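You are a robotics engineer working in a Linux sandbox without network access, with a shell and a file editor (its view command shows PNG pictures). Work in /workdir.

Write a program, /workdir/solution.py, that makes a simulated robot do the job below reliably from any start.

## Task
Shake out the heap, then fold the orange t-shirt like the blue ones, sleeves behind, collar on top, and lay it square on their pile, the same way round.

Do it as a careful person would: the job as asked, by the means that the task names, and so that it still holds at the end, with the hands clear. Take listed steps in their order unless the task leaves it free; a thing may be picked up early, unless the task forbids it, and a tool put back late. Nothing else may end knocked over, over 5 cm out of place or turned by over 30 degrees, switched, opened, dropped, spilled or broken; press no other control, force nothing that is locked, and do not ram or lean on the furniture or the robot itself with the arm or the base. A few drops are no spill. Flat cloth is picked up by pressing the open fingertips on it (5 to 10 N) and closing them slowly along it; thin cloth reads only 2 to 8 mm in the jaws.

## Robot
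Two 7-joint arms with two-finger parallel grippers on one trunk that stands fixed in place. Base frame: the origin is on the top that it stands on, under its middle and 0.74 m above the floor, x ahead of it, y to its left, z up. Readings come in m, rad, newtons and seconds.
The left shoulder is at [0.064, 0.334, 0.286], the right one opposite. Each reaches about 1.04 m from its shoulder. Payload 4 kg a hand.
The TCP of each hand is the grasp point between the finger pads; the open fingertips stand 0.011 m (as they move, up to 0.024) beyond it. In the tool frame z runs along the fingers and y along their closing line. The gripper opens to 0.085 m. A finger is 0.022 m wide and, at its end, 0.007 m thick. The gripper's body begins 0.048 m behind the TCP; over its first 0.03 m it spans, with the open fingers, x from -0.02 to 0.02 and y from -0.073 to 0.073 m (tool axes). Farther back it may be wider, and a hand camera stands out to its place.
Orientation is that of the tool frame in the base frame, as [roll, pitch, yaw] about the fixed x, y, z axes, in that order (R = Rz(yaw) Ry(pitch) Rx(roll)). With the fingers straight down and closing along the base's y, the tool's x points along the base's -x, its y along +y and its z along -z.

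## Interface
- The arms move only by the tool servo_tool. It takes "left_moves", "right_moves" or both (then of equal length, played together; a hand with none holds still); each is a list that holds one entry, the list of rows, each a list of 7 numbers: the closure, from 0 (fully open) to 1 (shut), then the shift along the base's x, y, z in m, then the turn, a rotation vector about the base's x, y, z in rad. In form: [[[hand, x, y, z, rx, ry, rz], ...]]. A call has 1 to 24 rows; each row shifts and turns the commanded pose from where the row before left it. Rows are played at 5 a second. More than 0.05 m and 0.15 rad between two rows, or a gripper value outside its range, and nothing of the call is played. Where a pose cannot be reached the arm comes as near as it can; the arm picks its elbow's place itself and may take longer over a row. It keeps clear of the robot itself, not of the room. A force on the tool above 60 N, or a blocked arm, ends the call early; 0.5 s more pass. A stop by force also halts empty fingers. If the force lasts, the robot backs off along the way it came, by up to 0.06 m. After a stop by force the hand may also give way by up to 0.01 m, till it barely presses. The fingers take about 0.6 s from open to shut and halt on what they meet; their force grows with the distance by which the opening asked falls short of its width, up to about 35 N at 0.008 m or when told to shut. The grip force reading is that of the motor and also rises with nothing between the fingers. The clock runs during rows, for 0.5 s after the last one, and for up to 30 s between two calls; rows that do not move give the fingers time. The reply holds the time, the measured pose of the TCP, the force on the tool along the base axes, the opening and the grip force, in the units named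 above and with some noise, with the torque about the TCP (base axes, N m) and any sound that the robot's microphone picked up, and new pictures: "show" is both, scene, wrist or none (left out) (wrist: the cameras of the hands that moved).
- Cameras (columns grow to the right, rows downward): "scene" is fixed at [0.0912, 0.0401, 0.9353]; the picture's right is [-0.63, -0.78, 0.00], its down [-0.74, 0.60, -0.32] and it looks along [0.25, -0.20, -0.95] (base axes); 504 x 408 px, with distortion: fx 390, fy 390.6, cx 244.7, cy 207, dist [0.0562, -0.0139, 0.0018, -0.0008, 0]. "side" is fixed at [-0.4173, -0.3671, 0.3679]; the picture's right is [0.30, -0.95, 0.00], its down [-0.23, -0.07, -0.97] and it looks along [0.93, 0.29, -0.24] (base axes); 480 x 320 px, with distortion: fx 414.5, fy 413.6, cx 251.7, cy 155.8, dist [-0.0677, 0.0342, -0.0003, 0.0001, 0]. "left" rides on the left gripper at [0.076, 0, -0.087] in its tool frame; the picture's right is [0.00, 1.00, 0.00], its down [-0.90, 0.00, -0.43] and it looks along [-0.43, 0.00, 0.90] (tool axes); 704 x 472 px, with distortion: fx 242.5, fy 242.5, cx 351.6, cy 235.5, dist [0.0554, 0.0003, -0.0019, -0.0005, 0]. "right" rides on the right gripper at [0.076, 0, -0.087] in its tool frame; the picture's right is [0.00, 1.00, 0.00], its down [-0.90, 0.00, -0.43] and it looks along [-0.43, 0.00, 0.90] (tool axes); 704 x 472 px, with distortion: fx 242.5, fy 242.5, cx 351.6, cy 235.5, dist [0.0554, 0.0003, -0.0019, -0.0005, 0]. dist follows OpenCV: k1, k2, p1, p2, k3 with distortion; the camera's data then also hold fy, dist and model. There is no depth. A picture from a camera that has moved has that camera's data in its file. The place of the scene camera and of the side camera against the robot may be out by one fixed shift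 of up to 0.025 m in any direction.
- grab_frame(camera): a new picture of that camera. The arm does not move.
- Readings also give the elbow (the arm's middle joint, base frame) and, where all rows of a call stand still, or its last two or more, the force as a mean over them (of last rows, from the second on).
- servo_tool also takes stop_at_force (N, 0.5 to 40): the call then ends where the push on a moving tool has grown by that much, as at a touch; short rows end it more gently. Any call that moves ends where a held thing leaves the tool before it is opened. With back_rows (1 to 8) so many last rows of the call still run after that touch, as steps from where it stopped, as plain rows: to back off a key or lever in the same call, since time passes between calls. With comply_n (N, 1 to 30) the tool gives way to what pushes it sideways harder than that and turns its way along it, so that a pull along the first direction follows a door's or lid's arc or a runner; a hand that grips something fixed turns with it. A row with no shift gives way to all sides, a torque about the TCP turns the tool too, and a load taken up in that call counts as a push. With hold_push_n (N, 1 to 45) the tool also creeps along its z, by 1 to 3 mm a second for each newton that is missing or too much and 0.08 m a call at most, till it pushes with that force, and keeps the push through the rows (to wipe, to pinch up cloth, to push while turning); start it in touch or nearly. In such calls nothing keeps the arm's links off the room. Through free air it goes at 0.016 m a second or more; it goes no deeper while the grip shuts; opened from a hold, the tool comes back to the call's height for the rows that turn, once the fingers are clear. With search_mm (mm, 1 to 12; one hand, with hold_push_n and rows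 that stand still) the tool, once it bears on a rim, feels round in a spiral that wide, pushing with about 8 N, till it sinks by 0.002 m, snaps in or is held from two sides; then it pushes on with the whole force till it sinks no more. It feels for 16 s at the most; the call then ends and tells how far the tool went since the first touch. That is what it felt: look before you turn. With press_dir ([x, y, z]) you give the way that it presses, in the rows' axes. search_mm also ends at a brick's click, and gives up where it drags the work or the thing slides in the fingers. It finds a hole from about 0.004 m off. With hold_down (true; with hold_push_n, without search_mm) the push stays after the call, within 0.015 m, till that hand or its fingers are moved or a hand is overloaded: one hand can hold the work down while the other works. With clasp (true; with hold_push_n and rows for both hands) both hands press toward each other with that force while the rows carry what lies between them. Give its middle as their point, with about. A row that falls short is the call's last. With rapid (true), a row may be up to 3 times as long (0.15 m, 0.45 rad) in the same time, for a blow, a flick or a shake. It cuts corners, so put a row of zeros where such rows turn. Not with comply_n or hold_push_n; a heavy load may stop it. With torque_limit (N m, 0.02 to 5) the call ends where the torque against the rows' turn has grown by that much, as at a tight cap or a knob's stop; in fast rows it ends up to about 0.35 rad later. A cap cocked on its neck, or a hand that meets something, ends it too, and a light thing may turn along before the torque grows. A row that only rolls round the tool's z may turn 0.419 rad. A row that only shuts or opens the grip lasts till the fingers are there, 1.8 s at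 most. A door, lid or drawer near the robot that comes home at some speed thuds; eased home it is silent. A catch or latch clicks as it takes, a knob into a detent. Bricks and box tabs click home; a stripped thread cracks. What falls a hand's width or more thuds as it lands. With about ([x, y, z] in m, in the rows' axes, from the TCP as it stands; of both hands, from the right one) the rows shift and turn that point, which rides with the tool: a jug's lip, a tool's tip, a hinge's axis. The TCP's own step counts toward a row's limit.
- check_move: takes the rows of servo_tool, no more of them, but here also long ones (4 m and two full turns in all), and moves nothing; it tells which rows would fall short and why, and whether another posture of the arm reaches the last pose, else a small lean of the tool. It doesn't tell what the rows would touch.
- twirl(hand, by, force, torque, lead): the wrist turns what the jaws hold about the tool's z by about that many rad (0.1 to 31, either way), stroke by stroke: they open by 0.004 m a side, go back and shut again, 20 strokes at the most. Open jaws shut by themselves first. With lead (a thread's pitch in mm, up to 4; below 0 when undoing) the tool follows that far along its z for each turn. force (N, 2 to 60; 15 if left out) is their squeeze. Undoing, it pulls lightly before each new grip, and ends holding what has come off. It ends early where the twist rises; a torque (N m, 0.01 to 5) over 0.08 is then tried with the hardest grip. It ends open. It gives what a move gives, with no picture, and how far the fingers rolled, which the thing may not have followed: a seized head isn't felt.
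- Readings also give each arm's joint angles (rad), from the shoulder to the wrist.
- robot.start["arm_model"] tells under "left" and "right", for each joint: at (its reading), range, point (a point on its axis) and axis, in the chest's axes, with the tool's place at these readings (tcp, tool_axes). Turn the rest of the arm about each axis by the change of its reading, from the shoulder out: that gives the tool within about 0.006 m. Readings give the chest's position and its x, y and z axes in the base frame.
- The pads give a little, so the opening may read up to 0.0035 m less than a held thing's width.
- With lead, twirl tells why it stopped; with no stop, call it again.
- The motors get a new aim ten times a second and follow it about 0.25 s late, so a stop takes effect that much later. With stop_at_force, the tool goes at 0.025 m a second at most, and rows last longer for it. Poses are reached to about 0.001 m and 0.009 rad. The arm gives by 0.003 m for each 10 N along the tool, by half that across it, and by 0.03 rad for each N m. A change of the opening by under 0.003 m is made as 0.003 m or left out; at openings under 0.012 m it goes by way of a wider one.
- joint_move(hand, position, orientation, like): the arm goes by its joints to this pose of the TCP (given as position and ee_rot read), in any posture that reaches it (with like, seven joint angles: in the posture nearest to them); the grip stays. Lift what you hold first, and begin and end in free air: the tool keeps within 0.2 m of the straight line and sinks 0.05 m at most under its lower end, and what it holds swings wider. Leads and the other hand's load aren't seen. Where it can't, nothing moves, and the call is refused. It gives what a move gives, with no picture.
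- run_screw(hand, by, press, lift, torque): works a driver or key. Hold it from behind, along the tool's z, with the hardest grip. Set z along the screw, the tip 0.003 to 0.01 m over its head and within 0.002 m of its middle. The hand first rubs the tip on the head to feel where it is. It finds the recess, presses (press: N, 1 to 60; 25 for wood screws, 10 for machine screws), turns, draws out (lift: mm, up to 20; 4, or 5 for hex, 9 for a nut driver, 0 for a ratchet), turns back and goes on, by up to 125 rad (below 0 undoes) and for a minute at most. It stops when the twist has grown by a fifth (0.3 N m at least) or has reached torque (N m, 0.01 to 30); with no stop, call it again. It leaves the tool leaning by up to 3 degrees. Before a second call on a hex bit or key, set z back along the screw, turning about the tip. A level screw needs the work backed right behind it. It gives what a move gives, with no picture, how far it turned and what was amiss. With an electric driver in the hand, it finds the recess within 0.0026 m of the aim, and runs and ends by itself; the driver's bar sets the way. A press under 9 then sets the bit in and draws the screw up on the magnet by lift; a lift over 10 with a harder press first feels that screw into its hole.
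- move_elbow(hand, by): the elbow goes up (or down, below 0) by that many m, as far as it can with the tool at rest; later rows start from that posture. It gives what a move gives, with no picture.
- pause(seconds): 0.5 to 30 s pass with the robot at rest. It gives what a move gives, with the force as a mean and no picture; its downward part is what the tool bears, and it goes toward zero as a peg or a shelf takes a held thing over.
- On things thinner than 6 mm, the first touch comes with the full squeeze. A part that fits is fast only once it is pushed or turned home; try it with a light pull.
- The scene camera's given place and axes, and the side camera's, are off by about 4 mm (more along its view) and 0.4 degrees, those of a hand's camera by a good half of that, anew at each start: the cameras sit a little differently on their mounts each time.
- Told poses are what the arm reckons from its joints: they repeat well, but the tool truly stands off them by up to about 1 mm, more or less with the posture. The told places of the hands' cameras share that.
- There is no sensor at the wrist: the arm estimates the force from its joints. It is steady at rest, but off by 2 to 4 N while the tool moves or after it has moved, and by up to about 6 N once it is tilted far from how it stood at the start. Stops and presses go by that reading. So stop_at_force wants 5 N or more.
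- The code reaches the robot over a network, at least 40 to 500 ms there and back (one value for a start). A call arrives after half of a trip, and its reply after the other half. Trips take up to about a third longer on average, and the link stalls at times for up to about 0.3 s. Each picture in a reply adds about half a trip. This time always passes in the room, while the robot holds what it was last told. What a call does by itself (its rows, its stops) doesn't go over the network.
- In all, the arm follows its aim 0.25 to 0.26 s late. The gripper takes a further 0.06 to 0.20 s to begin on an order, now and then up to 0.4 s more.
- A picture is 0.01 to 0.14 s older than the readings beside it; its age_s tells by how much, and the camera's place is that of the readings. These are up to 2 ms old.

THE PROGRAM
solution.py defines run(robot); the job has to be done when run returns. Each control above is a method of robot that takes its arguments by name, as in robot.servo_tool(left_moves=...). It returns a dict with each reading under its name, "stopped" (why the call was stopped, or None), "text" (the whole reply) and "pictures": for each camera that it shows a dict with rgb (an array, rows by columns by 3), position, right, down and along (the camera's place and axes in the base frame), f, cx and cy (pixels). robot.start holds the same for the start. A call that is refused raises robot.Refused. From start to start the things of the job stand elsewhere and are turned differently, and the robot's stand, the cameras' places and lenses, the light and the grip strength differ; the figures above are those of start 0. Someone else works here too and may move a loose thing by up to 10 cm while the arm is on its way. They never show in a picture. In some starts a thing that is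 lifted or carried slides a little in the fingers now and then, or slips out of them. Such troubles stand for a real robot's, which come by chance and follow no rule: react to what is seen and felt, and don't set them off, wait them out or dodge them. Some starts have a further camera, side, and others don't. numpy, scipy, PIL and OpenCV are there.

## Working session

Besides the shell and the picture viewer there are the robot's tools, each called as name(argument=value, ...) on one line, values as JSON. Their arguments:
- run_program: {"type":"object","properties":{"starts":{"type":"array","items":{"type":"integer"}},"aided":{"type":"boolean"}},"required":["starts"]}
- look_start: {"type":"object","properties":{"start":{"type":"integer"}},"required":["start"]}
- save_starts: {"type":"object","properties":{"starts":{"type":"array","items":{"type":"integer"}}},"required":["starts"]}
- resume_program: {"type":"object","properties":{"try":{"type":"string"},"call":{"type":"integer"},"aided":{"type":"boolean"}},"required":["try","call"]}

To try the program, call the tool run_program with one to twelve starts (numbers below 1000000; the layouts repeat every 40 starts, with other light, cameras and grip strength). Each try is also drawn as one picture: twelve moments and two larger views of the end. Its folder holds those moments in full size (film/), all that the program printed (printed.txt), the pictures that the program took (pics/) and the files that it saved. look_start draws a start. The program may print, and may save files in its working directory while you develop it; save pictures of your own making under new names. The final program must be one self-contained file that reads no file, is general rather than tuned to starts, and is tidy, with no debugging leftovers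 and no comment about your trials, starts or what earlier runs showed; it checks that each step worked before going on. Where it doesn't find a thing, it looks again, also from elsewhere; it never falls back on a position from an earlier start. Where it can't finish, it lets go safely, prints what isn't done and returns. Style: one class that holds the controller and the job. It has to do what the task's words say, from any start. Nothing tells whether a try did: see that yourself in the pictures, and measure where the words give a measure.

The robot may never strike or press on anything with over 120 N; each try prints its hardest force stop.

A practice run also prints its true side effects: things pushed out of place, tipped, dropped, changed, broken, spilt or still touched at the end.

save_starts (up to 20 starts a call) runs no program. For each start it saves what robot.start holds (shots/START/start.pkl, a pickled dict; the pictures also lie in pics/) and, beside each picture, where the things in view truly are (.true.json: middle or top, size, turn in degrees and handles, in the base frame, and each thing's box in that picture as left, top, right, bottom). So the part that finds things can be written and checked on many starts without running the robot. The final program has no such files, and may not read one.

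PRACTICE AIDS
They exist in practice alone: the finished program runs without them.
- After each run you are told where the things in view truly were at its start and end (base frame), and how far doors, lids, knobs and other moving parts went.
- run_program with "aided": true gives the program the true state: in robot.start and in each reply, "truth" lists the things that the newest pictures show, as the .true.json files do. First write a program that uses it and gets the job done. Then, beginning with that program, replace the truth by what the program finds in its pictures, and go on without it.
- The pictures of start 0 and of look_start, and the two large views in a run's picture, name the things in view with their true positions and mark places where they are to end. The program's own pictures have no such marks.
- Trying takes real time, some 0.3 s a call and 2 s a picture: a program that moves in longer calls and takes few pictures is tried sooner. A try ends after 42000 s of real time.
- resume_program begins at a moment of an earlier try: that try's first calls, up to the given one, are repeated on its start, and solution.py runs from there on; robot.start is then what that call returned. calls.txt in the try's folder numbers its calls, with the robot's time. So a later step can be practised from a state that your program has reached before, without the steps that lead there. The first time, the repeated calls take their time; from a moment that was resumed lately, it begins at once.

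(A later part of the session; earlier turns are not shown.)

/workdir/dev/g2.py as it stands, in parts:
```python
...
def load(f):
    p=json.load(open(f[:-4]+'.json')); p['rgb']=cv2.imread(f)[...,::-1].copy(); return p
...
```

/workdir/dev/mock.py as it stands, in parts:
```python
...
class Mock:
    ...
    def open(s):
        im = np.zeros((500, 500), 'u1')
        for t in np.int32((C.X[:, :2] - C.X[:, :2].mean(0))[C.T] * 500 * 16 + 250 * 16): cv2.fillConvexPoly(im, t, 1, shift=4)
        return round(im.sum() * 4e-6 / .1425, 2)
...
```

```bash
cd /workdir; cat dev/mock.py; cat dev/k1.py; cat dev/k1.sh; cat dev/x5.py; ls runs
```

```text
"""Local stand-in for the robot: own cloth model, min-norm IK, simple renderer."""
import numpy as np, cv2, pickle, os, sys
sys.path.insert(0, '/workdir/dev')
from scipy.spatial.transform import Rotation as Rot
import cloth as C, kin
LAY = pickle.load(open('/workdir/dev/lay.pkl', 'rb'))
LAY[25]['pile'] = np.array([.35, .32]); LAY[25]['yaw'] = 93
HANDS = ('left', 'right')
def ext(w): return 0.024 - (0.0567 - np.sqrt(0.057 ** 2 - (w / 2 - 0.006) ** 2))
def starpoly(c, r):
    a = np.pi / 2 + np.arange(10) * np.pi / 5; k = np.where(np.arange(10) % 2, .42, 1.) * r
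    return np.c_[c[0] + k * np.cos(a), c[1] + k * np.sin(a)]
TEX = np.zeros((2, 450, 500, 3), 'u1'); TEX[:] = (238, 150, 60)
px = lambda P: np.int32(np.asarray(P) * 1000 + [250, 10])
for f in (0, 1):
    cv2.polylines(TEX[f], [px(C.OUT)], True, (205, 125, 45), 3); cv2.line(TEX[f], px((-.157, .02)), px((.157, .02)), (215, 130, 50), 2)
    cv2.ellipse(TEX[f], px((0, .42)), (58, 62 if f == 0 else 40), 0, 0, 360, (200, 120, 45), 3)
cv2.fillPoly(TEX[0], [px(starpoly((0, .265), .053))], (250, 246, 238))
PTEX = np.zeros((229, 189, 3), 'u1'); PTEX[:] = (85, 140, 200)
cv2.fillPoly(PTEX, [np.int32(starpoly((0, .06), .065) * 1000 + [94, 0])], (250, 250, 250)); cv2.ellipse(PTEX, (94, 229), (55, 55), 0, 0, 360, (65, 110, 170), 3)
POST = [(x, 0, .09, .023) for x in np.arange(-.09, .07, .03)] + [(0, 0, .015, .046), (0, 0, .05, .035)] + [(-.28 * (z - .1), 0, z, .02) for z in np.arange(.13, .9, .03)]
def spheres(p, R, P, w):
    loc = [(0, s * (w / 2 + .004), .008, .011) for s in (1, -1)] + [(0, s * (w / 2 + .008), -.02, .013) for s in (1, -1)] + [(0, s * (w / 2 * .6 + .028), -.06, .02) for s in (1, -1)]
    loc += [(0, 0, -.09, .04), (0, 0, -.125, .04), (0, 0, -.16, .042), (0, 0, -.2, .038), (0, 0, -.25, .042), (0, 0, -.31, .055), (.08, 0, -.098, .022), (.055, .025, -.165, .028), (.055, -.025, -.165, .028)]
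    loc = np.array(loc); S = [np.c_[p + loc[:, :3] @ R.T, loc[:, 3]]]
    S.append(np.c_[np.linspace(P[5], P[3], 6)[1:], [.042, .042, .046, .046, .065]]); S.append(np.c_[np.linspace(P[3], P[1], 8)[1:], [.048] * 6 + [.065]])
    S.append(np.c_[np.linspace([*P[1][:2], .2], [*P[1][:2], .02], 5), [.047] * 5])
    return np.concatenate(S)
ICO = None
def ico():
    from scipy.spatial import ConvexHull
    k = np.arange(26) + .5; z = 1 - 2 * k / 26; a = k * 2.39996; V = np.c_[np.sqrt(1 - z * z) * np.cos(a), np.sqrt(1 - z * z) * np.sin(a), z]
    return V * 1.06, ConvexHull(V).simplices
IV, IT = ico()
class Refused(Exception): pass
class Mock:
    Refused = Refused
    def __init__(s, start, heap=True, bend=0.022, film=None, slip=0.0):
        s.rng = np.random.RandomState(start); L = s.L = LAY[start % 40]; e = float(np.nanmedian(L['edge'][:2])); s.t = 0; s.notes = []; s.film = []; s.filming = film; s.slip = slip
        r2 = 2 ** .5
        if L['straight']: s.poly = np.array([(e, .6), (e, -.6), (e - .24, -.6), (e - .62, -.22), (-.15, -.22), (-.15, .22), (e - .62, .22), (e - .24, .6)]); s.poly = s.poly[cv2.convexHull(s.poly.astype('f4'), returnPoints=False)[:, 0]]
        else:
            uv = lambda u, v: ((u + v) / r2, (v - u) / r2)
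            s.poly = np.array([uv(e, .58), uv(e, -.62), (-.24, -.55), (-.24, .1), (-.05, .29), (.58 * r2 - .29, .29)])
        C.table(s.poly); C.F[0] = bend; s.setpile(L['pile'], np.radians(L['yaw']))
        C.CYL[0, 2:] = .047, .1
        s.arm = {h: kin.Arm(h) for h in HANDS}
        st = pickle.load(open(f'/workdir/shots/{start % 40}/start.pkl', 'rb')); s.st0 = st
        s.p = {}; s.R = {}; s.P = {}; s.w = {h: .085 for h in HANDS}; s.c = {h: 0. for h in HANDS}; s.hold = {h: None for h in HANDS}; s.force = {h: np.zeros(3) for h in HANDS}
        for h in HANDS: s.arm[h].q = np.array(st[h + '_joint angles']); s.p[h], s.R[h], s.P[h], _ = s.arm[h].fk(s.arm[h].q)
        s.cmd = {h: (s.p[h].copy(), s.R[h].copy()) for h in HANDS}; s.quiet = 0; s.mingap = 1; s.maxopen = 0
        s.tint = s.rng.uniform(.9, 1.1, 3) * s.rng.uniform(.75, 1.05)
        if heap: s.heap(np.array(L['heap']), start)
        s.start = s.reply(['scene']); s.start['arm_model'] = st['arm_model']
    def setpile(s, c, a):
        s.pc, s.pa = np.array(c, float), a; C.BOX[0, :2] = c; C.BOX[1, :2] = np.cos(a), np.sin(a); C.BOX[2, :2] = -np.sin(a), np.cos(a)
    def heap(s, c, seed):
        f = f'/workdir/dev/heap{seed % 13}.npy'
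        if not os.path.exists(f):
            rng = np.random.RandomState(seed % 13); C.table([(-9, -9), (9, -9), (9, 9), (-9, 9)])
            C.reset(np.c_[C.U + 2, np.full(C.N, .5)]); i = C.key((rng.uniform(-.13, .13), rng.uniform(.05, .36))); C.W[i] = 0; C.KV[:] = 0; C.TH[:, 0] = i
            for k in range(200): C.advance()
            for k in range(200):
                C.KV[i, :3] = .12 * np.sin(k * .09 + seed), .12 * np.cos(k * .07), -.22; C.advance()
            C.W[:] = 1; C.TH[:] = -1
            for k in range(260):
                d = C.X[:, :2] - C.X[:, :2].mean(0); n = np.linalg.norm(d, axis=1)[:, None]; C.EXT[:, :2] = -d / n * 25 * (n > .095) * (k < 160); C.advance()
            np.save(f, C.X[:, :3] - [*C.X[:, :2].mean(0), 0]); C.table(s.poly)
        C.reset(Rot.from_euler('z', s.rng.uniform(0, 7)).apply(np.load(f)) + [*c, 0])
        for k in range(30): C.advance()
    def flat(s, c, a, up=True):
        U = (C.U - [0, .21]) * [1 if up else -1, 1]; C.reset(Rot.from_euler('z', a - np.pi / 2).apply(np.c_[U, np.full(C.N, .05)]) + [*c, 0])
        for k in range(80): C.advance()
    def note(s, t):
        if not s.notes or s.notes[-1][1][:14] != t[:14] or s.t - s.notes[-1][0] > 3: s.notes.append((round(s.t, 1), t))
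    def reply(s, cams=(), stopped=None):
        r = dict(t=s.t, stopped=stopped, text='', pictures={c: s.render(c) for c in cams})
        for h in HANDS:
            w = s.w[h] if s.hold[h] is None or s.w[h] > .006 else .005
            r.update({h + '_position': s.p[h].round(4).tolist(), h + '_ee_rot': Rot.from_matrix(s.R[h]).as_euler('xyz').tolist(), h + '_force': (s.force[h] + s.rng.normal(0, .8, 3)).round(1).tolist(),
                      h + '_grip_width': round(w, 4), h + '_finger_force': 0, h + '_joint angles': s.arm[h].q.round(3).tolist(), h + '_elbow': s.P[h][3].tolist()})
        X = C.X[:, :3]; r['truth'] = [dict(name='orange t-shirt', centre=X.mean(0).tolist(), own_corners=X[C.KEYS[:4]].round(3).tolist(), neck=X[C.KEYS[4]].round(3).tolist(), lies_open=s.open(), top_z=float(X[:, 2].max()))]
        s.maxopen = max(s.maxopen, r['truth'][0]['lies_open'])
        return r
    def open(s):
        im = np.zeros((500, 500), 'u1')
        for t in np.int32((C.X[:, :2] - C.X[:, :2].mean(0))[C.T] * 500 * 16 + 250 * 16): cv2.fillConvexPoly(im, t, 1, shift=4)
        return round(im.sum() * 4e-6 / .1425, 2)
    def camera(s, c):
        if c in HANDS:
            R = s.R[c]; a = np.array([-.43, 0, .9]); a /= np.linalg.norm(a); r = np.array([0, 1., 0])
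            return dict(position=s.p[c] + R @ [.076, 0, -.087], right=R @ r, down=R @ np.cross(a, r), along=R @ a, f=242.5, fy=242.5, cx=351.6, cy=235.5, dist=[0] * 5), 704, 472
        if c == 'film':
            a = np.array([-.62, .25, -.75]); a /= np.linalg.norm(a); r = np.cross(a, [0, 0, 1]); r /= np.linalg.norm(r)
            return dict(position=np.array([.28, -.05, .12]) - a * 1.1, right=r, down=np.cross(a, r), along=a, f=420, fy=420, cx=200, cy=160, dist=[0] * 5), 400, 320
        p = s.st0['pictures'][c]; return {**{k: np.array(p[k]) for k in ('position', 'right', 'down', 'along')}, **{k: p[k] for k in ('f', 'cx', 'cy')}, 'fy': p['f'], 'dist': [0] * 5}, p['rgb'].shape[1], p['rgb'].shape[0]
    def render(s, c):
        p, W, H = s.camera(c); B = np.array([p['right'], p['down'], p['along']]); o = p['position']
        V = [C.X[:, :3]]; A = [np.c_[C.U, C.NRM[:, 2], C.NRM[:, 0] + .5 * C.NRM[:, 1]]]; T = [np.c_[C.T, np.ones(C.NT)]]; n = C.N
        ex, ey = C.BOX[1, :3], C.BOX[2, :3]; q = np.array([(-1, -1), (1, -1), (1, 1), (-1, 1)]); top = np.r_[s.pc, .042] + q[:, :1] * ex * .0945 + q[:, 1:] * ey * .1145
        V += [top, top * [1, 1, 0]]; A += [np.c_[(q + 1) * [94, 114], q]] * 2; T += [np.array([(0, 1, 2, 3), (0, 2, 3, 3)] + [t for i in range(4) for t in ((i, (i + 1) % 4, i + 4, 4), ((i + 1) % 4, i + 4, (i + 1) % 4 + 4, 4))]) + [n, n, n, 0]]; n += 8
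        for h in HANDS + ('post',):
            S = np.array(POST) if h == 'post' else spheres(s.p[h], s.R[h], s.P[h], s.w[h])
            if c == 'top': continue
            if c == 'film' and h != 'post': S = np.r_[S[:9], S[12:13], S[-6:]]
            for i, x in enumerate(S):
                if h == c and 6 <= i <= 14: continue
                V.append(x[:3] + IV * x[3]); A.append(np.c_[IV, IV[:, 0]]); T.append(np.c_[IT + n, np.full(len(IT), 5 if h == 'post' or i < 8 else 6)]); n += len(IV)
        V = (np.concatenate(V) - o) @ B.T; T = np.concatenate(T); z = np.where(V[:, 2] > .02, V[:, 2], -1)
        C.RV[:n, :3] = np.c_[V[:, 0] / z * p['f'] + p['cx'], V[:, 1] / z * p['f'] + p['cy'], 1 / z]; C.RA[:n] = np.concatenate(A); C.RT[:len(T)] = T; C.I[4:7] = len(T), W, H
        u, v = np.meshgrid((np.arange(W, dtype='f4') - p['cx']) / p['f'], (np.arange(H, dtype='f4') - p['cy']) / p['f']); d = np.stack([u, v, np.ones_like(u)], -1) @ B
        k = -o[2] / np.minimum(d[..., 2], -1e-6); g = o[:2] + d[..., :2] * k[..., None]; on = ((g @ C.TAB[:C.I[3], :2].T + C.TAB[:C.I[3], 2]) < 0).all(-1)
        C.ZB[:H, :W] = np.where(on, 1 / k, 0); C.IB[:] = 0; C.raster(); m = C.IB[:H, :W]; a = C.AB[:H, :W]
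        im = np.where(on[..., None], np.float32([92, 135, 108]), np.float32([205, 175, 135]))
        for i, f in ((1, 0), (2, 1)):
            b = a[m == i]; t = px(b[:, :2]); im[m == i] = TEX[f][t[:, 1].clip(0, 449), t[:, 0].clip(0, 499)] * (.55 + .45 * np.abs(b[:, 2] * .95 + .25 * b[:, 3]))[:, None]
        t = np.int32(a[m == 3]); im[m == 3] = PTEX[t[:, 1].clip(0, 228), t[:, 0].clip(0, 188)]; im[m == 4] = 40, 75, 120
        im[m == 5] = 45; im[m == 6] = 200 + 30 * a[m == 6][:, 2:3]
        zb = C.ZB[:H, :W]; dep = 1 / np.maximum(zb, .5); im *= (1 - np.clip((dep - cv2.GaussianBlur(dep, (0, 0), 2.5)) * 50, 0, .3) * (zb > 0))[..., None]
        p['rgb'] = np.clip(cv2.GaussianBlur(im, (0, 0), .7) * s.tint + s.rng.normal(0, 2, (H, W, 1)), 0, 255).astype('u1'); return p
    def grab_frame(s, camera): s.wait(.3); return s.reply([camera])
    def pause(s, seconds): s.wait(seconds); return s.reply()
    def wait(s, t):
        for k in range(int(round(t / .1))): s.tick({h: (s.p[h], s.R[h], s.w[h]) for h in HANDS})
    def shot(s, tag=''):
        im = s.render('film')['rgb'][..., ::-1].copy(); cv2.putText(im, f'{s.t:.1f} {tag}', (3, 16), 0, .5, (0, 255, 255), 1); s.film.append(im)
    def catch(s, h):
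        L = (C.X[:, :3] - s.p[h]) @ s.R[h]; w = s.w[h]
        ok = (abs(L[:, 0]) < .0125) & (abs(L[:, 1]) < w / 2 + .009) & (L[:, 2] < ext(w) + .0065) & (L[:, 2] > -.05) & (C.W > 0)
        if not ok.any(): return
        i = np.nonzero(ok)[0]; L = L[i]; lay = np.clip(ext(w) - L[:, 2], 0, .03)
        y = L[:, 1]; lo, hi = max(y.min() - .006, -w / 2), min(y.max() + .006, w / 2); m = (lo + hi) / 2; half = (hi - lo) / 2
        E = np.c_[L[:, 0], np.tanh((y - m) / .004) * (.0022 + lay * .3), .021 - np.clip(half - abs(y - m), -.0, .05) * .9 - lay * .5]
        s.hold[h] = dict(i=i, L=L, E=E, w=w); C.W[i] = 0
        C.TH[:, HANDS.index(h)] = i[np.argmin(C.GEO[:, i], axis=1)]
    def drop(s, h):
        if s.hold[h] is not None: C.W[s.hold[h]['i']] = 1; s.hold[h] = None; C.TH[:, HANDS.index(h)] = -1
    def tick(s, goal):
        """0.1 s"""
        moving = False
        for h in HANDS:
            p, R, w = goal[h]; w = np.clip(w, s.w[h] - .016, s.w[h] + .016)
            if w < s.w[h] - 1e-4 and s.hold[h] is None and s.w[h] > .008: s.catch(h)
            if w > s.w[h] + 1e-4 and w > .012: s.drop(h)
            mv = np.abs(p - s.p[h]).max() > 1e-5 or np.abs(R - s.R[h]).max() > 1e-4
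            if mv:
                s.p[h], s.R[h], s.P[h], _ = s.arm[h].ik(p, R); e = np.linalg.norm(s.p[h] - p); a = Rot.from_matrix(s.R[h] @ R.T).magnitude()
                if e > .004 or a > .06: s.note(f'short {h} {e:.3f} {a:.2f} at {p.round(2)} q {s.arm[h].q.round(2)}')
            k = s.hold[h]; moving |= k is not None and (mv or w != s.w[h]); s.w[h] = w
            if k is not None:
                f = np.clip(1 - w / k['w'], 0, 1); L = k['L'] + (k['E'] - k['L']) * [f, f, np.sqrt(1 - (1 - f) ** 2)]; x = s.p[h] + L @ s.R[h].T; x[:, 2] = np.maximum(x[:, 2], .002)
                C.KV[k['i'], :3] = (x - C.X[k['i'], :3]) / .1
                if s.slip and s.p[h][2] > .08 and mv and s.rng.rand() < s.slip: s.drop(h); s.note('slip ' + h)
            tips = s.p[h] + np.array([(x, y * (w / 2 + .004), ext(w)) for x in (-.011, .011) for y in (-1, 1)]) @ s.R[h].T
            d = tips[:, :2] - s.pc; g = np.where((abs(d @ C.BOX[1, :2]) < .0945) & (abs(d @ C.BOX[2, :2]) < .1145), .042, 0) - tips[:, 2]
            s.force[h] = np.array([0., 0, max(0, g.max() + .002) * 3300])
            if s.force[h][2] > 25: s.note(f'press {h} {s.force[h][2]:.0f} N at {s.p[h].round(3)}')
        if all(s.hold[h] is not None for h in HANDS):
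            a, b = s.hold['left']['i'], s.hold['right']['i']; over = (np.linalg.norm(C.X[a, None, :3] - C.X[b, :3], axis=2) - C.GEO[np.ix_(a, b)]).max()
            d = s.p['right'] - s.p['left']; f = max(0, over) * 300 * d / np.linalg.norm(d); s.force['left'] += f; s.force['right'] -= f
            if over > .03: s.note(f'overstretch {over:.3f}')
        S = {h: spheres(s.p[h], s.R[h], s.P[h], s.w[h]) for h in HANDS}; S['post'] = np.array(POST); S['l'] = S['left'][:15]; S['r'] = S['right'][:15]; S['lb'] = S['left'][-9:]; S['rb'] = S['right'][-9:]
        for a, b in (('left', 'right'), ('left', 'post'), ('right', 'post'), ('l', 'lb'), ('r', 'rb')):
            g = np.linalg.norm(S[a][:, None, :3] - S[b][:, :3], axis=2) - S[a][:, None, 3] - S[b][:, 3]; s.mingap = min(s.mingap, g.min())
            if g.min() < 0: s.note(f'HIT {a}-{b} {g.min():.3f} {divmod(int(g.argmin()), g.shape[1])} L{s.p["left"].round(2)} R{s.p["right"].round(2)}')
        for h in HANDS:
            if (S[h][4:15, 2] - S[h][4:15, 3]).min() < 0: s.note('HIT table ' + h)
        s.t += .1; held = any(k is not None for k in s.hold.values())
        if held: s.quiet = 0
        if s.quiet < 12: C.advance(80); s.quiet += 1
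        if s.filming and held and round(s.t * 10) % s.filming == 0: s.shot()
    def servo_tool(s, left_moves=None, right_moves=None, rapid=False, stop_at_force=None, show=None, **kw):
        mv = {h: np.array(m[0], float) for h, m in (('left', left_moves), ('right', right_moves)) if m}; n = len(next(iter(mv.values()))); k = 3 if rapid else 1
        for m in mv.values():
            if len(m) != n or not 1 <= n <= 24 or np.linalg.norm(m[:, 1:4], axis=1).max() > .05 * k or np.linalg.norm(m[:, 4:], axis=1).max() > .15 * k or m[:, 0].min() < 0 or m[:, 0].max() > 1: raise Refused('bad rows')
        s.wait(.2); f0 = {h: s.force[h].copy() for h in mv}; aim = {h: [(s.p[h], s.R[h], s.w[h])] for h in HANDS}
        for i in range(n):
            sub = 2
            if stop_at_force: sub = max(2, int(max(np.linalg.norm(m[i, 1:4]) for m in mv.values()) / .0025))
            if all(np.linalg.norm(m[i, 1:]) < .001 for m in mv.values()) and any(m[i, 0] != s.c[h] for h, m in mv.items()): sub = 8
            for h in HANDS:
                r = mv[h][i] if h in mv else np.r_[s.c[h], np.zeros(6)]; s.c[h] = r[0]
                for j in range(sub):
                    p, R, w = aim[h][-1]; aim[h].append((p + r[1:4] / sub, Rot.from_rotvec(r[4:] / sub).as_matrix() @ R, .085 * (1 - r[0])))
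        N = len(aim['left']); stopped = None
        for i in range(1, N + 5):
            a, b = min(i, N - 1), min(max(i - 1, 0), N - 1)
            s.tick({h: ((aim[h][a][0] + aim[h][b][0]) / 2, aim[h][b][1], aim[h][b][2]) for h in HANDS})
            if stop_at_force and any(np.linalg.norm(s.force[h] - f0[h]) > stop_at_force for h in mv): stopped = 'stopped at touch'; s.wait(.4); break
        s.wait(.2)
        return s.reply({'wrist': list(mv), 'scene': ['scene'], 'both': ['scene', *mv]}.get(show, ()), stopped)
    def joint_move(s, hand, position, orientation, like=None):
        a = s.arm[hand]; a.q = np.array(like, float); s.p[hand], s.R[hand], s.P[hand], _ = a.ik(np.array(position), Rot.from_euler('xyz', orientation).as_matrix(), 40); s.wait(7); return s.reply()
    def topview(s, c=None, size=300):
        c = C.X[:, :2].mean(0) if c is None else c; keep = s.camera
        s.camera = lambda _: (dict(position=np.r_[c, 2.], right=np.array([0, -1., 0]), down=np.array([-1., 0, 0]), along=np.array([0, 0, -1.]), f=1000, fy=1000, cx=size / 2, cy=size / 2, dist=[0] * 5), size, size)
        im = s.render('top')['rgb'][..., ::-1].copy(); s.camera = keep; return im
"""nominal plans on all layouts"""
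import sys,time,pickle; sys.path.insert(0,'/workdir/dev')
from core import *; from mont import mont
LAY = pickle.load(open('/workdir/dev/lay.pkl', 'rb')); LAY[25]['pile'] = np.array([.35, .32]); LAY[25]['yaw'] = 93
class R: pass
r=R(); r.start=pickle.load(open('/workdir/shots/32/start.pkl','rb')); f=ShirtFolder(r)
def px(p): i=(np.asarray(p)-GRID[0,0])/CELL; return np.int32(np.stack([699-i[...,1],499-i[...,0]],-1))
def setup(k):
    L=LAY[k]; e=float(np.nanmedian(L['edge'][:2])); r2=2**.5
    if L['straight']: poly=np.array([(e,.6),(e,-.6),(e-.24,-.6),(e-.62,-.22),(-.15,-.22),(-.15,.22),(e-.62,.22),(e-.24,.6)])
    else:
        uv=lambda u,v:((u+v)/r2,(v-u)/r2); poly=np.array([uv(e,.58),uv(e,-.62),(-.24,-.55),(-.24,.1),(-.05,.29),(.58*r2-.29,.29)])
    m=np.zeros(GRID.shape[:2],'u1'); cv2.fillPoly(m,[np.int32((poly-GRID[0,0])[:,::-1]/CELL)],1); top=hull(m>0)
    f.edge_distance=CELL*(ndimage.distance_transform_edt(top)-ndimage.distance_transform_edt(~top))
    f.pile=Pile(np.array(L['pile']),towards(np.radians(L['yaw']+90)),np.array([.193,.233])); f.places.clear(); f.at={h:f.parked(h) for h in HANDS}
    im=np.zeros(top.shape+(3,),'u1'); im[top]=(90,130,90); im[f.pile_distance(GRID)<0]=(200,130,60); im[UPRIGHT_DISTANCE<.047]=200
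    return im[::-1,::-1].copy()
def shirt(hem,ahead,P=OUTLINE):
    m=np.zeros(GRID.shape[:2],'u1'); cv2.fillPoly(m,[np.int32((place(hem,ahead,P)-GRID[0,0])[:,::-1]/CELL)],1); m=m>0
    return Cloth(m,GRID[m],GRID[m&~ndimage.binary_erosion(m)],m&False,None)
class Done(Exception): pass
costs=[]
def pinch(cloth,plan): costs.append(plan); raise Done
f.pinch=pinch
def cost(fn,*a):
    try: fn(*a)
    except Done: pass
    p=costs[-1]; return f"{p.cost:5.1f}"+(f"({max(norm(g[LEAN]) for g in p.grasps.values()):.2f})" if p.spots else '(----)')
if __name__=='__main__':
  out=[]
  for k in map(int,sys.argv[1].split(',')):
    im=setup(k); t=time.time(); tx=f'{k:2d}'
    c,l=f.lay_places(BY_ONE_TIP,('left',))[0]; cv2.arrowedLine(im,px(l.end-.45*l.drag).tolist(),px(l.end).tolist(),(0,0,0),2); tx+=f' rope {c:4.1f}'
    sp=[Spot(l.end,heading(l.drag),False,.05),Spot(l.end-.42*l.drag,heading(-l.drag),False,.05)]; p=f.plan_lay(BY_THE_ENDS,sp); l=p.choice; tx+=f' ends {p.cost:5.1f}'
    cv2.polylines(im,[px(place(l.end,l.drag,[(-.22,0),(.22,0),(0,-.28)]))],True,(0,255,255),1)
    best=[]
    for s in (1,-1):
        for o in (1,-1):
            sp=[Spot(place(l.end,l.drag,(s*.2,-.03)),heading(place(0,l.drag,(s,0))),False,.06),Spot(place(l.end,l.drag,(-s*.1,-.26)),heading(place(0,l.drag,(-s*.6,-1))),False,.06)][::o]
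            best.append(f.plan_lay(BY_THE_SLEEVES,sp))
    tx+=' sl '+' '.join(f'{p.cost:5.1f}' for p in best); tx+=' hem'
    for p in best:
        if not p.spots: tx+='   ---'; continue
        l=p.choice; cv2.polylines(im,[px(place(l.end,l.drag,[(-.2,0),(.2,0),(.15,-.3),(-.15,-.3)]))],True,(255,0,255) if l.side>0 else (255,255,0),1)
        sp=[Spot(place(l.end,l.drag,(x*l.side,-.28)),heading(-l.drag),True,.036) for x in (-.135,.135)]; q=f.plan_lay(BY_THE_HEM,sp); tx+=f' {q.cost:5.1f}'
    l=q.choice if q.spots else f.lay_places(BY_THE_HEM,HANDS)[0][1]; fl=Flat(l.end+.026*l.drag,-l.drag,1); cv2.polylines(im,[px(place(fl.hem,fl.ahead,OUTLINE))],True,(0,140,255),2)
    tx+=f' th {np.degrees(heading(fl.ahead)):4.0f} side '+' '.join(cost(f.fold_side,shirt(fl.hem,fl.ahead),fl,s) for s in (1,-1))
    box=lambda y:[(-.096,y),(.096,y),(.096,.415),(-.096,.415)]
    tx+=' half '+cost(f.fold_hem,shirt(fl.hem,fl.ahead,box(0)),fl)+' stack '+cost(f.stack,shirt(fl.hem,fl.ahead,box(.185)),fl)
    print(tx,f'{time.time()-t:.0f}s',flush=True); cv2.putText(im,str(k),(150,90),0,1,(255,255,255),2); out.append(im[50:440,90:600])
  cv2.imwrite(f'/workdir/v/{sys.argv[2]}.png',mont(out,4,.7))
cd /workdir; export OMP_NUM_THREADS=1; python3 dev/k1.py $1 a > /tmp/a.txt & python3 dev/k1.py $2 b > /tmp/b.txt; wait; cat /tmp/a.txt /tmp/b.txt; python3 -c "
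import cv2,numpy as np
cv2.imwrite('v/a.png',np.vstack([cv2.imread('v/a.png'),cv2.imread('v/b.png')]))"
import sys,time; sys.path.insert(0,'/workdir/dev')
import mock; from mock import Mock, os
S=int(sys.argv[1]); mode=sys.argv[2] if len(sys.argv)>2 else ''
G={}; exec(open('/workdir/dev/core.py').read()+open('/workdir/dev/dbg.py').read().replace('MOCK = False','MOCK = True'),G)
class Proxy:
    def __init__(s,m): s.m=m; s.start=m.start; s.Refused=m.Refused; s.film=m.film; s.shot=m.shot
    def __getattr__(s,k): return lambda **kw: getattr(s.m,k)(**kw)
d=f'/workdir/runs/mock_start{S}'; os.system(f'rm -rf {d}'); os.makedirs(d); os.chdir(d)
m=Mock(S,bend=.018); t=time.time(); G['run'](Proxy(m))
open('log.txt','a').write('\n'.join(map(str,m.notes))+f'\nmingap {m.mingap} t {m.t} real {time.time()-t}\n')
003_start10
004_start0
004_start1
004_start13
004_start17
004_start2
004_start24
004_start3
004_start31
004_start39
004_start5
004_start7
004_start9
005_start10
005_start13
005_start17
005_start2
005_start24
005_start25
005_start30
005_start32
005_start33
005_start34
005_start5
005_start64
007_start112
007_start152
007_start192
007_start232
007_start272
007_start312
007_start352
007_start392
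007_start432
007_start472
007_start512
007_start72
008_start112
008_start152
008_start192
008_start232
008_start272
008_start312
008_start352
008_start392
008_start432
008_start472
008_start512
008_start72
009_start0
009_start1
009_start12
009_start13
009_start2
009_start20
009_start29
009_start3
009_start32
009_start34
009_start39
009_start6
mock_start0
mock_start12
mock_start20
mock_start29
mock_start32
```

```bash
cd /workdir; python3 - <<'E'
import json,glob,collections,pickle
names=collections.Counter()
for f in glob.glob('shots/*/pics/*.true.json'):
    d=json.load(open(f))
    L=d if isinstance(d,list) else d.get('things',d)
    for t in L: names[t['name']]+=1
print(names.most_common())
h=pickle.load(open('runs/009_start3/hist.pkl','rb'))
prev=None
for i,(k,kw,r) in enumerate(h):
    for t in r.get('truth') or []:
        if 'eyelet' in t['name']:
            c=t.get('centre') or t.get('middle')
            if c!=prev: print(i+1,k,t, r.get('left_position'), r.get('right_position'))
            prev=c
E
ls runs/009_start3 | head -50
```

```text
[('folded blue t-shirt', 432), ('orange t-shirt', 224)]
17 servo_tool {'name': 'line eyelet', 'centre': [0.035, -0.191, -0.277], 'size': [0.009, 0.018, 0.018], 'yaw': 45.0, 'tilt': 0, 'foot_top_z': [-0.286, -0.268]} [0.1103, -0.2345, 0.1243] [0.3605, -0.4987, 0.3297]
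17 servo_tool {'name': 'line eyelet', 'centre': [-0.004, -0.23, -0.277], 'size': [0.009, 0.018, 0.018], 'yaw': 45.0, 'tilt': 0, 'foot_top_z': [-0.286, -0.268]} [0.1103, -0.2345, 0.1243] [0.3605, -0.4987, 0.3297]
18 grab_frame {'name': 'line eyelet', 'centre': [0.035, -0.191, -0.277], 'size': [0.009, 0.018, 0.018], 'yaw': 45.0, 'tilt': 0, 'foot_top_z': [-0.286, -0.268]} None None
18 grab_frame {'name': 'line eyelet', 'centre': [-0.004, -0.23, -0.277], 'size': [0.009, 0.018, 0.018], 'yaw': 45.0, 'tilt': 0, 'foot_top_z': [-0.286, -0.268]} None None
19 servo_tool {'name': 'line eyelet', 'centre': [0.035, -0.191, -0.277], 'size': [0.009, 0.018, 0.018], 'yaw': 45.0, 'tilt': 0, 'foot_top_z': [-0.286, -0.268]} [0.1111, -0.2338, 0.069] [0.3605, -0.4987, 0.3297]
19 servo_tool {'name': 'line eyelet', 'centre': [-0.004, -0.23, -0.277], 'size': [0.009, 0.018, 0.018], 'yaw': 45.0, 'tilt': 0, 'foot_top_z': [-0.286, -0.268]} [0.1111, -0.2338, 0.069] [0.3605, -0.4987, 0.3297]
20 servo_tool {'name': 'line eyelet', 'centre': [0.035, -0.191, -0.277], 'size': [0.009, 0.018, 0.018], 'yaw': 45.0, 'tilt': 0, 'foot_top_z': [-0.286, -0.268]} [0.1108, -0.2332, 0.0242] [0.3605, -0.4987, 0.3297]
20 servo_tool {'name': 'line eyelet', 'centre': [-0.004, -0.23, -0.277], 'size': [0.009, 0.018, 0.018], 'yaw': 45.0, 'tilt': 0, 'foot_top_z': [-0.286, -0.268]} [0.1108, -0.2332, 0.0242] [0.3605, -0.4987, 0.3297]
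21 servo_tool {'name': 'line eyelet', 'centre': [0.035, -0.191, -0.277], 'size': [0.009, 0.018, 0.018], 'yaw': 45.0, 'tilt': 0, 'foot_top_z': [-0.286, -0.268]} [0.1109, -0.2331, 0.0271] [0.3605, -0.4987, 0.3297]
21 servo_tool {'name': 'line eyelet', 'centre': [-0.004, -0.23, -0.277], 'size': [0.009, 0.018, 0.018], 'yaw': 45.0, 'tilt': 0, 'foot_top_z': [-0.286, -0.268]} [0.1109, -0.2331, 0.0271] [0.3605, -0.4987, 0.3297]
34 servo_tool {'name': 'line eyelet', 'centre': [0.035, -0.191, -0.277], 'size': [0.009, 0.018, 0.018], 'yaw': 45.0, 'tilt': 0, 'foot_top_z': [-0.286, -0.268]} [0.3601, 0.4999, 0.3306] [0.156, 0.0642, 0.0682]
51 servo_tool {'name': 'line eyelet', 'centre': [-0.004, -0.23, -0.277], 'size': [0.009, 0.018, 0.018], 'yaw': 45.0, 'tilt': 0, 'foot_top_z': [-0.286, -0.268]} [0.2093, 0.1667, 0.0254] [0.3255, -0.2588, 0.0227]
52 servo_tool {'name': 'line eyelet', 'centre': [0.035, -0.191, -0.277], 'size': [0.009, 0.018, 0.018], 'yaw': 45.0, 'tilt': 0, 'foot_top_z': [-0.286, -0.268]} [0.2097, 0.1668, 0.0282] [0.3257, -0.2584, 0.0254]
52 servo_tool {'name': 'line eyelet', 'centre': [-0.004, -0.23, -0.277], 'size': [0.009, 0.018, 0.018], 'yaw': 45.0, 'tilt': 0, 'foot_top_z': [-0.286, -0.268]} [0.2097, 0.1668, 0.0282] [0.3257, -0.2584, 0.0254]
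69 servo_tool {'name': 'line eyelet', 'centre': [0.035, -0.191, -0.277], 'size': [0.009, 0.018, 0.018], 'yaw': 45.0, 'tilt': 0, 'foot_top_z': [-0.286, -0.268]} [0.1266, 0.1209, 0.0671] [0.2566, -0.253, 0.0668]
69 servo_tool {'name': 'line eyelet', 'centre': [-0.004, -0.23, -0.277], 'size': [0.009, 0.018, 0.018], 'yaw': 45.0, 'tilt': 0, 'foot_top_z': [-0.286, -0.268]} [0.1266, 0.1209, 0.0671] [0.2566, -0.253, 0.0668]
70 servo_tool {'name': 'line eyelet', 'centre': [0.035, -0.191, -0.277], 'size': [0.009, 0.018, 0.018], 'yaw': 45.0, 'tilt': 0, 'foot_top_z': [-0.286, -0.268]} [0.1267, 0.1203, 0.0222] [0.2571, -0.253, 0.0225]
70 servo_tool {'name': 'line eyelet', 'centre': [-0.004, -0.23, -0.277], 'size': [0.009, 0.018, 0.018], 'yaw': 45.0, 'tilt': 0, 'foot_top_z': [-0.286, -0.268]} [0.1267, 0.1203, 0.0222] [0.2571, -0.253, 0.0225]
71 servo_tool {'name': 'line eyelet', 'centre': [0.035, -0.191, -0.277], 'size': [0.009, 0.018, 0.018], 'yaw': 45.0, 'tilt': 0, 'foot_top_z': [-0.286, -0.268]} [0.1277, 0.1201, 0.0276] [0.2574, -0.2531, 0.0275]
71 servo_tool {'name': 'line eyelet', 'centre': [-0.004, -0.23, -0.277], 'size': [0.009, 0.018, 0.018], 'yaw': 45.0, 'tilt': 0, 'foot_top_z': [-0.286, -0.268]} [0.1277, 0.1201, 0.0276] [0.2574, -0.2531, 0.0275]
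98 servo_tool {'name': 'line eyelet', 'centre': [0.035, -0.191, -0.277], 'size': [0.009, 0.018, 0.018], 'yaw': 45.0, 'tilt': 0, 'foot_top_z': [-0.286, -0.268]} [0.3603, 0.4997, 0.3312] [0.3274, -0.2696, 0.0321]
128 servo_tool {'name': 'line eyelet', 'centre': [-0.004, -0.23, -0.277], 'size': [0.009, 0.018, 0.018], 'yaw': 45.0, 'tilt': 0, 'foot_top_z': [-0.286, -0.268]} [0.3606, 0.4996, 0.3307] [0.3282, -0.2552, 0.0223]
129 servo_tool {'name': 'line eyelet', 'centre': [0.035, -0.191, -0.277], 'size': [0.009, 0.018, 0.018], 'yaw': 45.0, 'tilt': 0, 'foot_top_z': [-0.286, -0.268]} [0.3606, 0.4996, 0.3307] [0.3285, -0.2555, 0.0256]
129 servo_tool {'name': 'line eyelet', 'centre': [-0.004, -0.23, -0.277], 'size': [0.009, 0.018, 0.018], 'yaw': 45.0, 'tilt': 0, 'foot_top_z': [-0.286, -0.268]} [0.3606, 0.4996, 0.3307] [0.3285, -0.2555, 0.0256]
132 servo_tool {'name': 'line eyelet', 'centre': [0.035, -0.191, -0.277], 'size': [0.009, 0.018, 0.018], 'yaw': 45.0, 'tilt': 0, 'foot_top_z': [-0.286, -0.268]} [0.3606, 0.4996, 0.3308] [0.3274, -0.2689, 0.0315]
158 servo_tool {'name': 'line eyelet', 'centre': [-0.004, -0.23, -0.277], 'size': [0.009, 0.018, 0.018], 'yaw': 45.0, 'tilt': 0, 'foot_top_z': [-0.286, -0.268]} [0.3593, 0.5, 0.3304] [0.3152, -0.2603, 0.023]
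159 servo_tool {'name': 'line eyelet', 'centre': [0.035, -0.191, -0.277], 'size': [0.009, 0.018, 0.018], 'yaw': 45.0, 'tilt': 0, 'foot_top_z': [-0.286, -0.268]} [0.3592, 0.5, 0.3304] [0.3154, -0.26, 0.026]
159 servo_tool {'name': 'line eyelet', 'centre': [-0.004, -0.23, -0.277], 'size': [0.009, 0.018, 0.018], 'yaw': 45.0, 'tilt': 0, 'foot_top_z': [-0.286, -0.268]} [0.3592, 0.5, 0.3304] [0.3154, -0.26, 0.026]
162 servo_tool {'name': 'line eyelet', 'centre': [0.035, -0.191, -0.277], 'size': [0.009, 0.018, 0.018], 'yaw': 45.0, 'tilt': 0, 'foot_top_z': [-0.286, -0.268]} [0.3595, 0.4998, 0.3304] [0.3276, -0.2683, 0.0326]
189 servo_tool {'name': 'line eyelet', 'centre': [-0.004, -0.23, -0.277], 'size': [0.009, 0.018, 0.018], 'yaw': 45.0, 'tilt': 0, 'foot_top_z': [-0.286, -0.268]} [0.2116, 0.1755, 0.025] [0.3145, -0.2516, 0.0234]
190 servo_tool {'name': 'line eyelet', 'centre': [0.035, -0.191, -0.277], 'size': [0.009, 0.018, 0.018], 'yaw': 45.0, 'tilt': 0, 'foot_top_z': [-0.286, -0.268]} [0.2118, 0.176, 0.0276] [0.3149, -0.2515, 0.0258]
190 servo_tool {'name': 'line eyelet', 'centre': [-0.004, -0.23, -0.277], 'size': [0.009, 0.018, 0.018], 'yaw': 45.0, 'tilt': 0, 'foot_top_z': [-0.286, -0.268]} [0.2118, 0.176, 0.0276] [0.3149, -0.2515, 0.0258]
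203 servo_tool {'name': 'line eyelet', 'centre': [0.035, -0.191, -0.277], 'size': [0.009, 0.018, 0.018], 'yaw': 45.0, 'tilt': 0, 'foot_top_z': [-0.286, -0.268]} [0.5104, -0.1387, 0.121] [0.0944, -0.0719, 0.1227]
203 servo_tool {'name': 'line eyelet', 'centre': [-0.004, -0.23, -0.277], 'size': [0.009, 0.018, 0.018], 'yaw': 45.0, 'tilt': 0, 'foot_top_z': [-0.286, -0.268]} [0.5104, -0.1387, 0.121] [0.0944, -0.0719, 0.1227]
204 grab_frame {'name': 'line eyelet', 'centre': [0.035, -0.191, -0.277], 'size': [0.009, 0.018, 0.018], 'yaw': 45.0, 'tilt': 0, 'foot_top_z': [-0.286, -0.268]} None None
204 grab_frame {'name': 'line eyelet', 'centre': [-0.004, -0.23, -0.277], 'size': [0.009, 0.018, 0.018], 'yaw': 45.0, 'tilt': 0, 'foot_top_z': [-0.286, -0.268]} None None
205 grab_frame {'name': 'line eyelet', 'centre': [0.035, -0.191, -0.277], 'size': [0.009, 0.018, 0.018], 'yaw': 45.0, 'tilt': 0, 'foot_top_z': [-0.286, -0.268]} None None
205 grab_frame {'name': 'line eyelet', 'centre': [-0.004, -0.23, -0.277], 'size': [0.009, 0.018, 0.018], 'yaw': 45.0, 'tilt': 0, 'foot_top_z': [-0.286, -0.268]} None None
206 servo_tool {'name': 'line eyelet', 'centre': [0.035, -0.191, -0.277], 'size': [0.009, 0.018, 0.018], 'yaw': 45.0, 'tilt': 0, 'foot_top_z': [-0.286, -0.268]} [0.511, -0.1391, 0.0668] [0.0963, -0.0729, 0.067]
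206 servo_tool {'name': 'line eyelet', 'centre': [-0.004, -0.23, -0.277], 'size': [0.009, 0.018, 0.018], 'yaw': 45.0, 'tilt': 0, 'foot_top_z': [-0.286, -0.268]} [0.511, -0.1391, 0.0668] [0.0963, -0.0729, 0.067]
207 servo_tool {'name': 'line eyelet', 'centre': [0.035, -0.191, -0.277], 'size': [0.009, 0.018, 0.018], 'yaw': 45.0, 'tilt': 0, 'foot_top_z': [-0.286, -0.268]} [0.5107, -0.1387, 0.0213] [0.096, -0.0723, 0.0233]
207 servo_tool {'name': 'line eyelet', 'centre': [-0.004, -0.23, -0.277], 'size': [0.009, 0.018, 0.018], 'yaw': 45.0, 'tilt': 0, 'foot_top_z': [-0.286, -0.268]} [0.5107, -0.1387, 0.0213] [0.096, -0.0723, 0.0233]
208 servo_tool {'name': 'line eyelet', 'centre': [0.035, -0.191, -0.277], 'size': [0.009, 0.018, 0.018], 'yaw': 45.0, 'tilt': 0, 'foot_top_z': [-0.286, -0.268]} [0.5106, -0.1385, 0.0267] [0.0964, -0.0723, 0.0279]
208 servo_tool {'name': 'line eyelet', 'centre': [-0.004, -0.23, -0.277], 'size': [0.009, 0.018, 0.018], 'yaw': 45.0, 'tilt': 0, 'foot_top_z': [-0.286, -0.268]} [0.5106, -0.1385, 0.0267] [0.0964, -0.0723, 0.0279]
223 servo_tool {'name': 'line eyelet', 'centre': [0.035, -0.191, -0.277], 'size': [0.009, 0.018, 0.018], 'yaw': 45.0, 'tilt': 0, 'foot_top_z': [-0.286, -0.268]} [0.1699, -0.1017, 0.1248] [0.3225, -0.3095, 0.1249]
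226 servo_tool {'name': 'line eyelet', 'centre': [-0.004, -0.23, -0.277], 'size': [0.009, 0.018, 0.018], 'yaw': 45.0, 'tilt': 0, 'foot_top_z': [-0.286, -0.268]} [0.1695, -0.1003, 0.0698] [0.3218, -0.3102, 0.0704]
227 servo_tool {'name': 'line eyelet', 'centre': [0.035, -0.191, -0.277], 'size': [0.009, 0.018, 0.018], 'yaw': 45.0, 'tilt': 0, 'foot_top_z': [-0.286, -0.268]} [0.1697, -0.1012, 0.0273] [0.3213, -0.3103, 0.0257]
227 servo_tool {'name': 'line eyelet', 'centre': [-0.004, -0.23, -0.277], 'size': [0.009, 0.018, 0.018], 'yaw': 45.0, 'tilt': 0, 'foot_top_z': [-0.286, -0.268]} [0.1697, -0.1012, 0.0273] [0.3213, -0.3103, 0.0257]
228 servo_tool {'name': 'line eyelet', 'centre': [0.035, -0.191, -0.277], 'size': [0.009, 0.018, 0.018], 'yaw': 45.0, 'tilt': 0, 'foot_top_z': [-0.286, -0.268]} [0.1835, -0.0911, 0.0285] [0.3363, -0.3003, 0.0266]
228 servo_tool {'name': 'line eyelet', 'centre': [-0.004, -0.23, -0.277], 'size': [0.009, 0.018, 0.018], 'yaw': 45.0, 'tilt': 0, 'foot_top_z': [-0.286, -0.268]} [0.1835, -0.0911, 0.0285] [0.3363, -0.3003, 0.0266]
232 servo_tool {'name': 'line eyelet', 'centre': [0.035, -0.191, -0.277], 'size': [0.009, 0.018, 0.018], 'yaw': 45.0, 'tilt': 0, 'foot_top_z': [-0.286, -0.268]} [0.277, 0.2153, 0.034] [0.0264, 0.1116, 0.0312]
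calls.txt
edge.npy
film
film.png
hist.pkl
log.txt
m01_heap.png
m02_rope.png
m03_rope.png
m04_diam.png
m05_sleeves.png
m06_again.png
m07_rope.png
m08_moved.png
m09_again.png
m10_moved.png
m11_again.png
m12_rope.png
m13_moved.png
m14_again.png
m15_rope.png
m16_rope.png
m17_diam.png
m18_sleeves.png
m19_again.png
pics
printed.txt
solution.py
```

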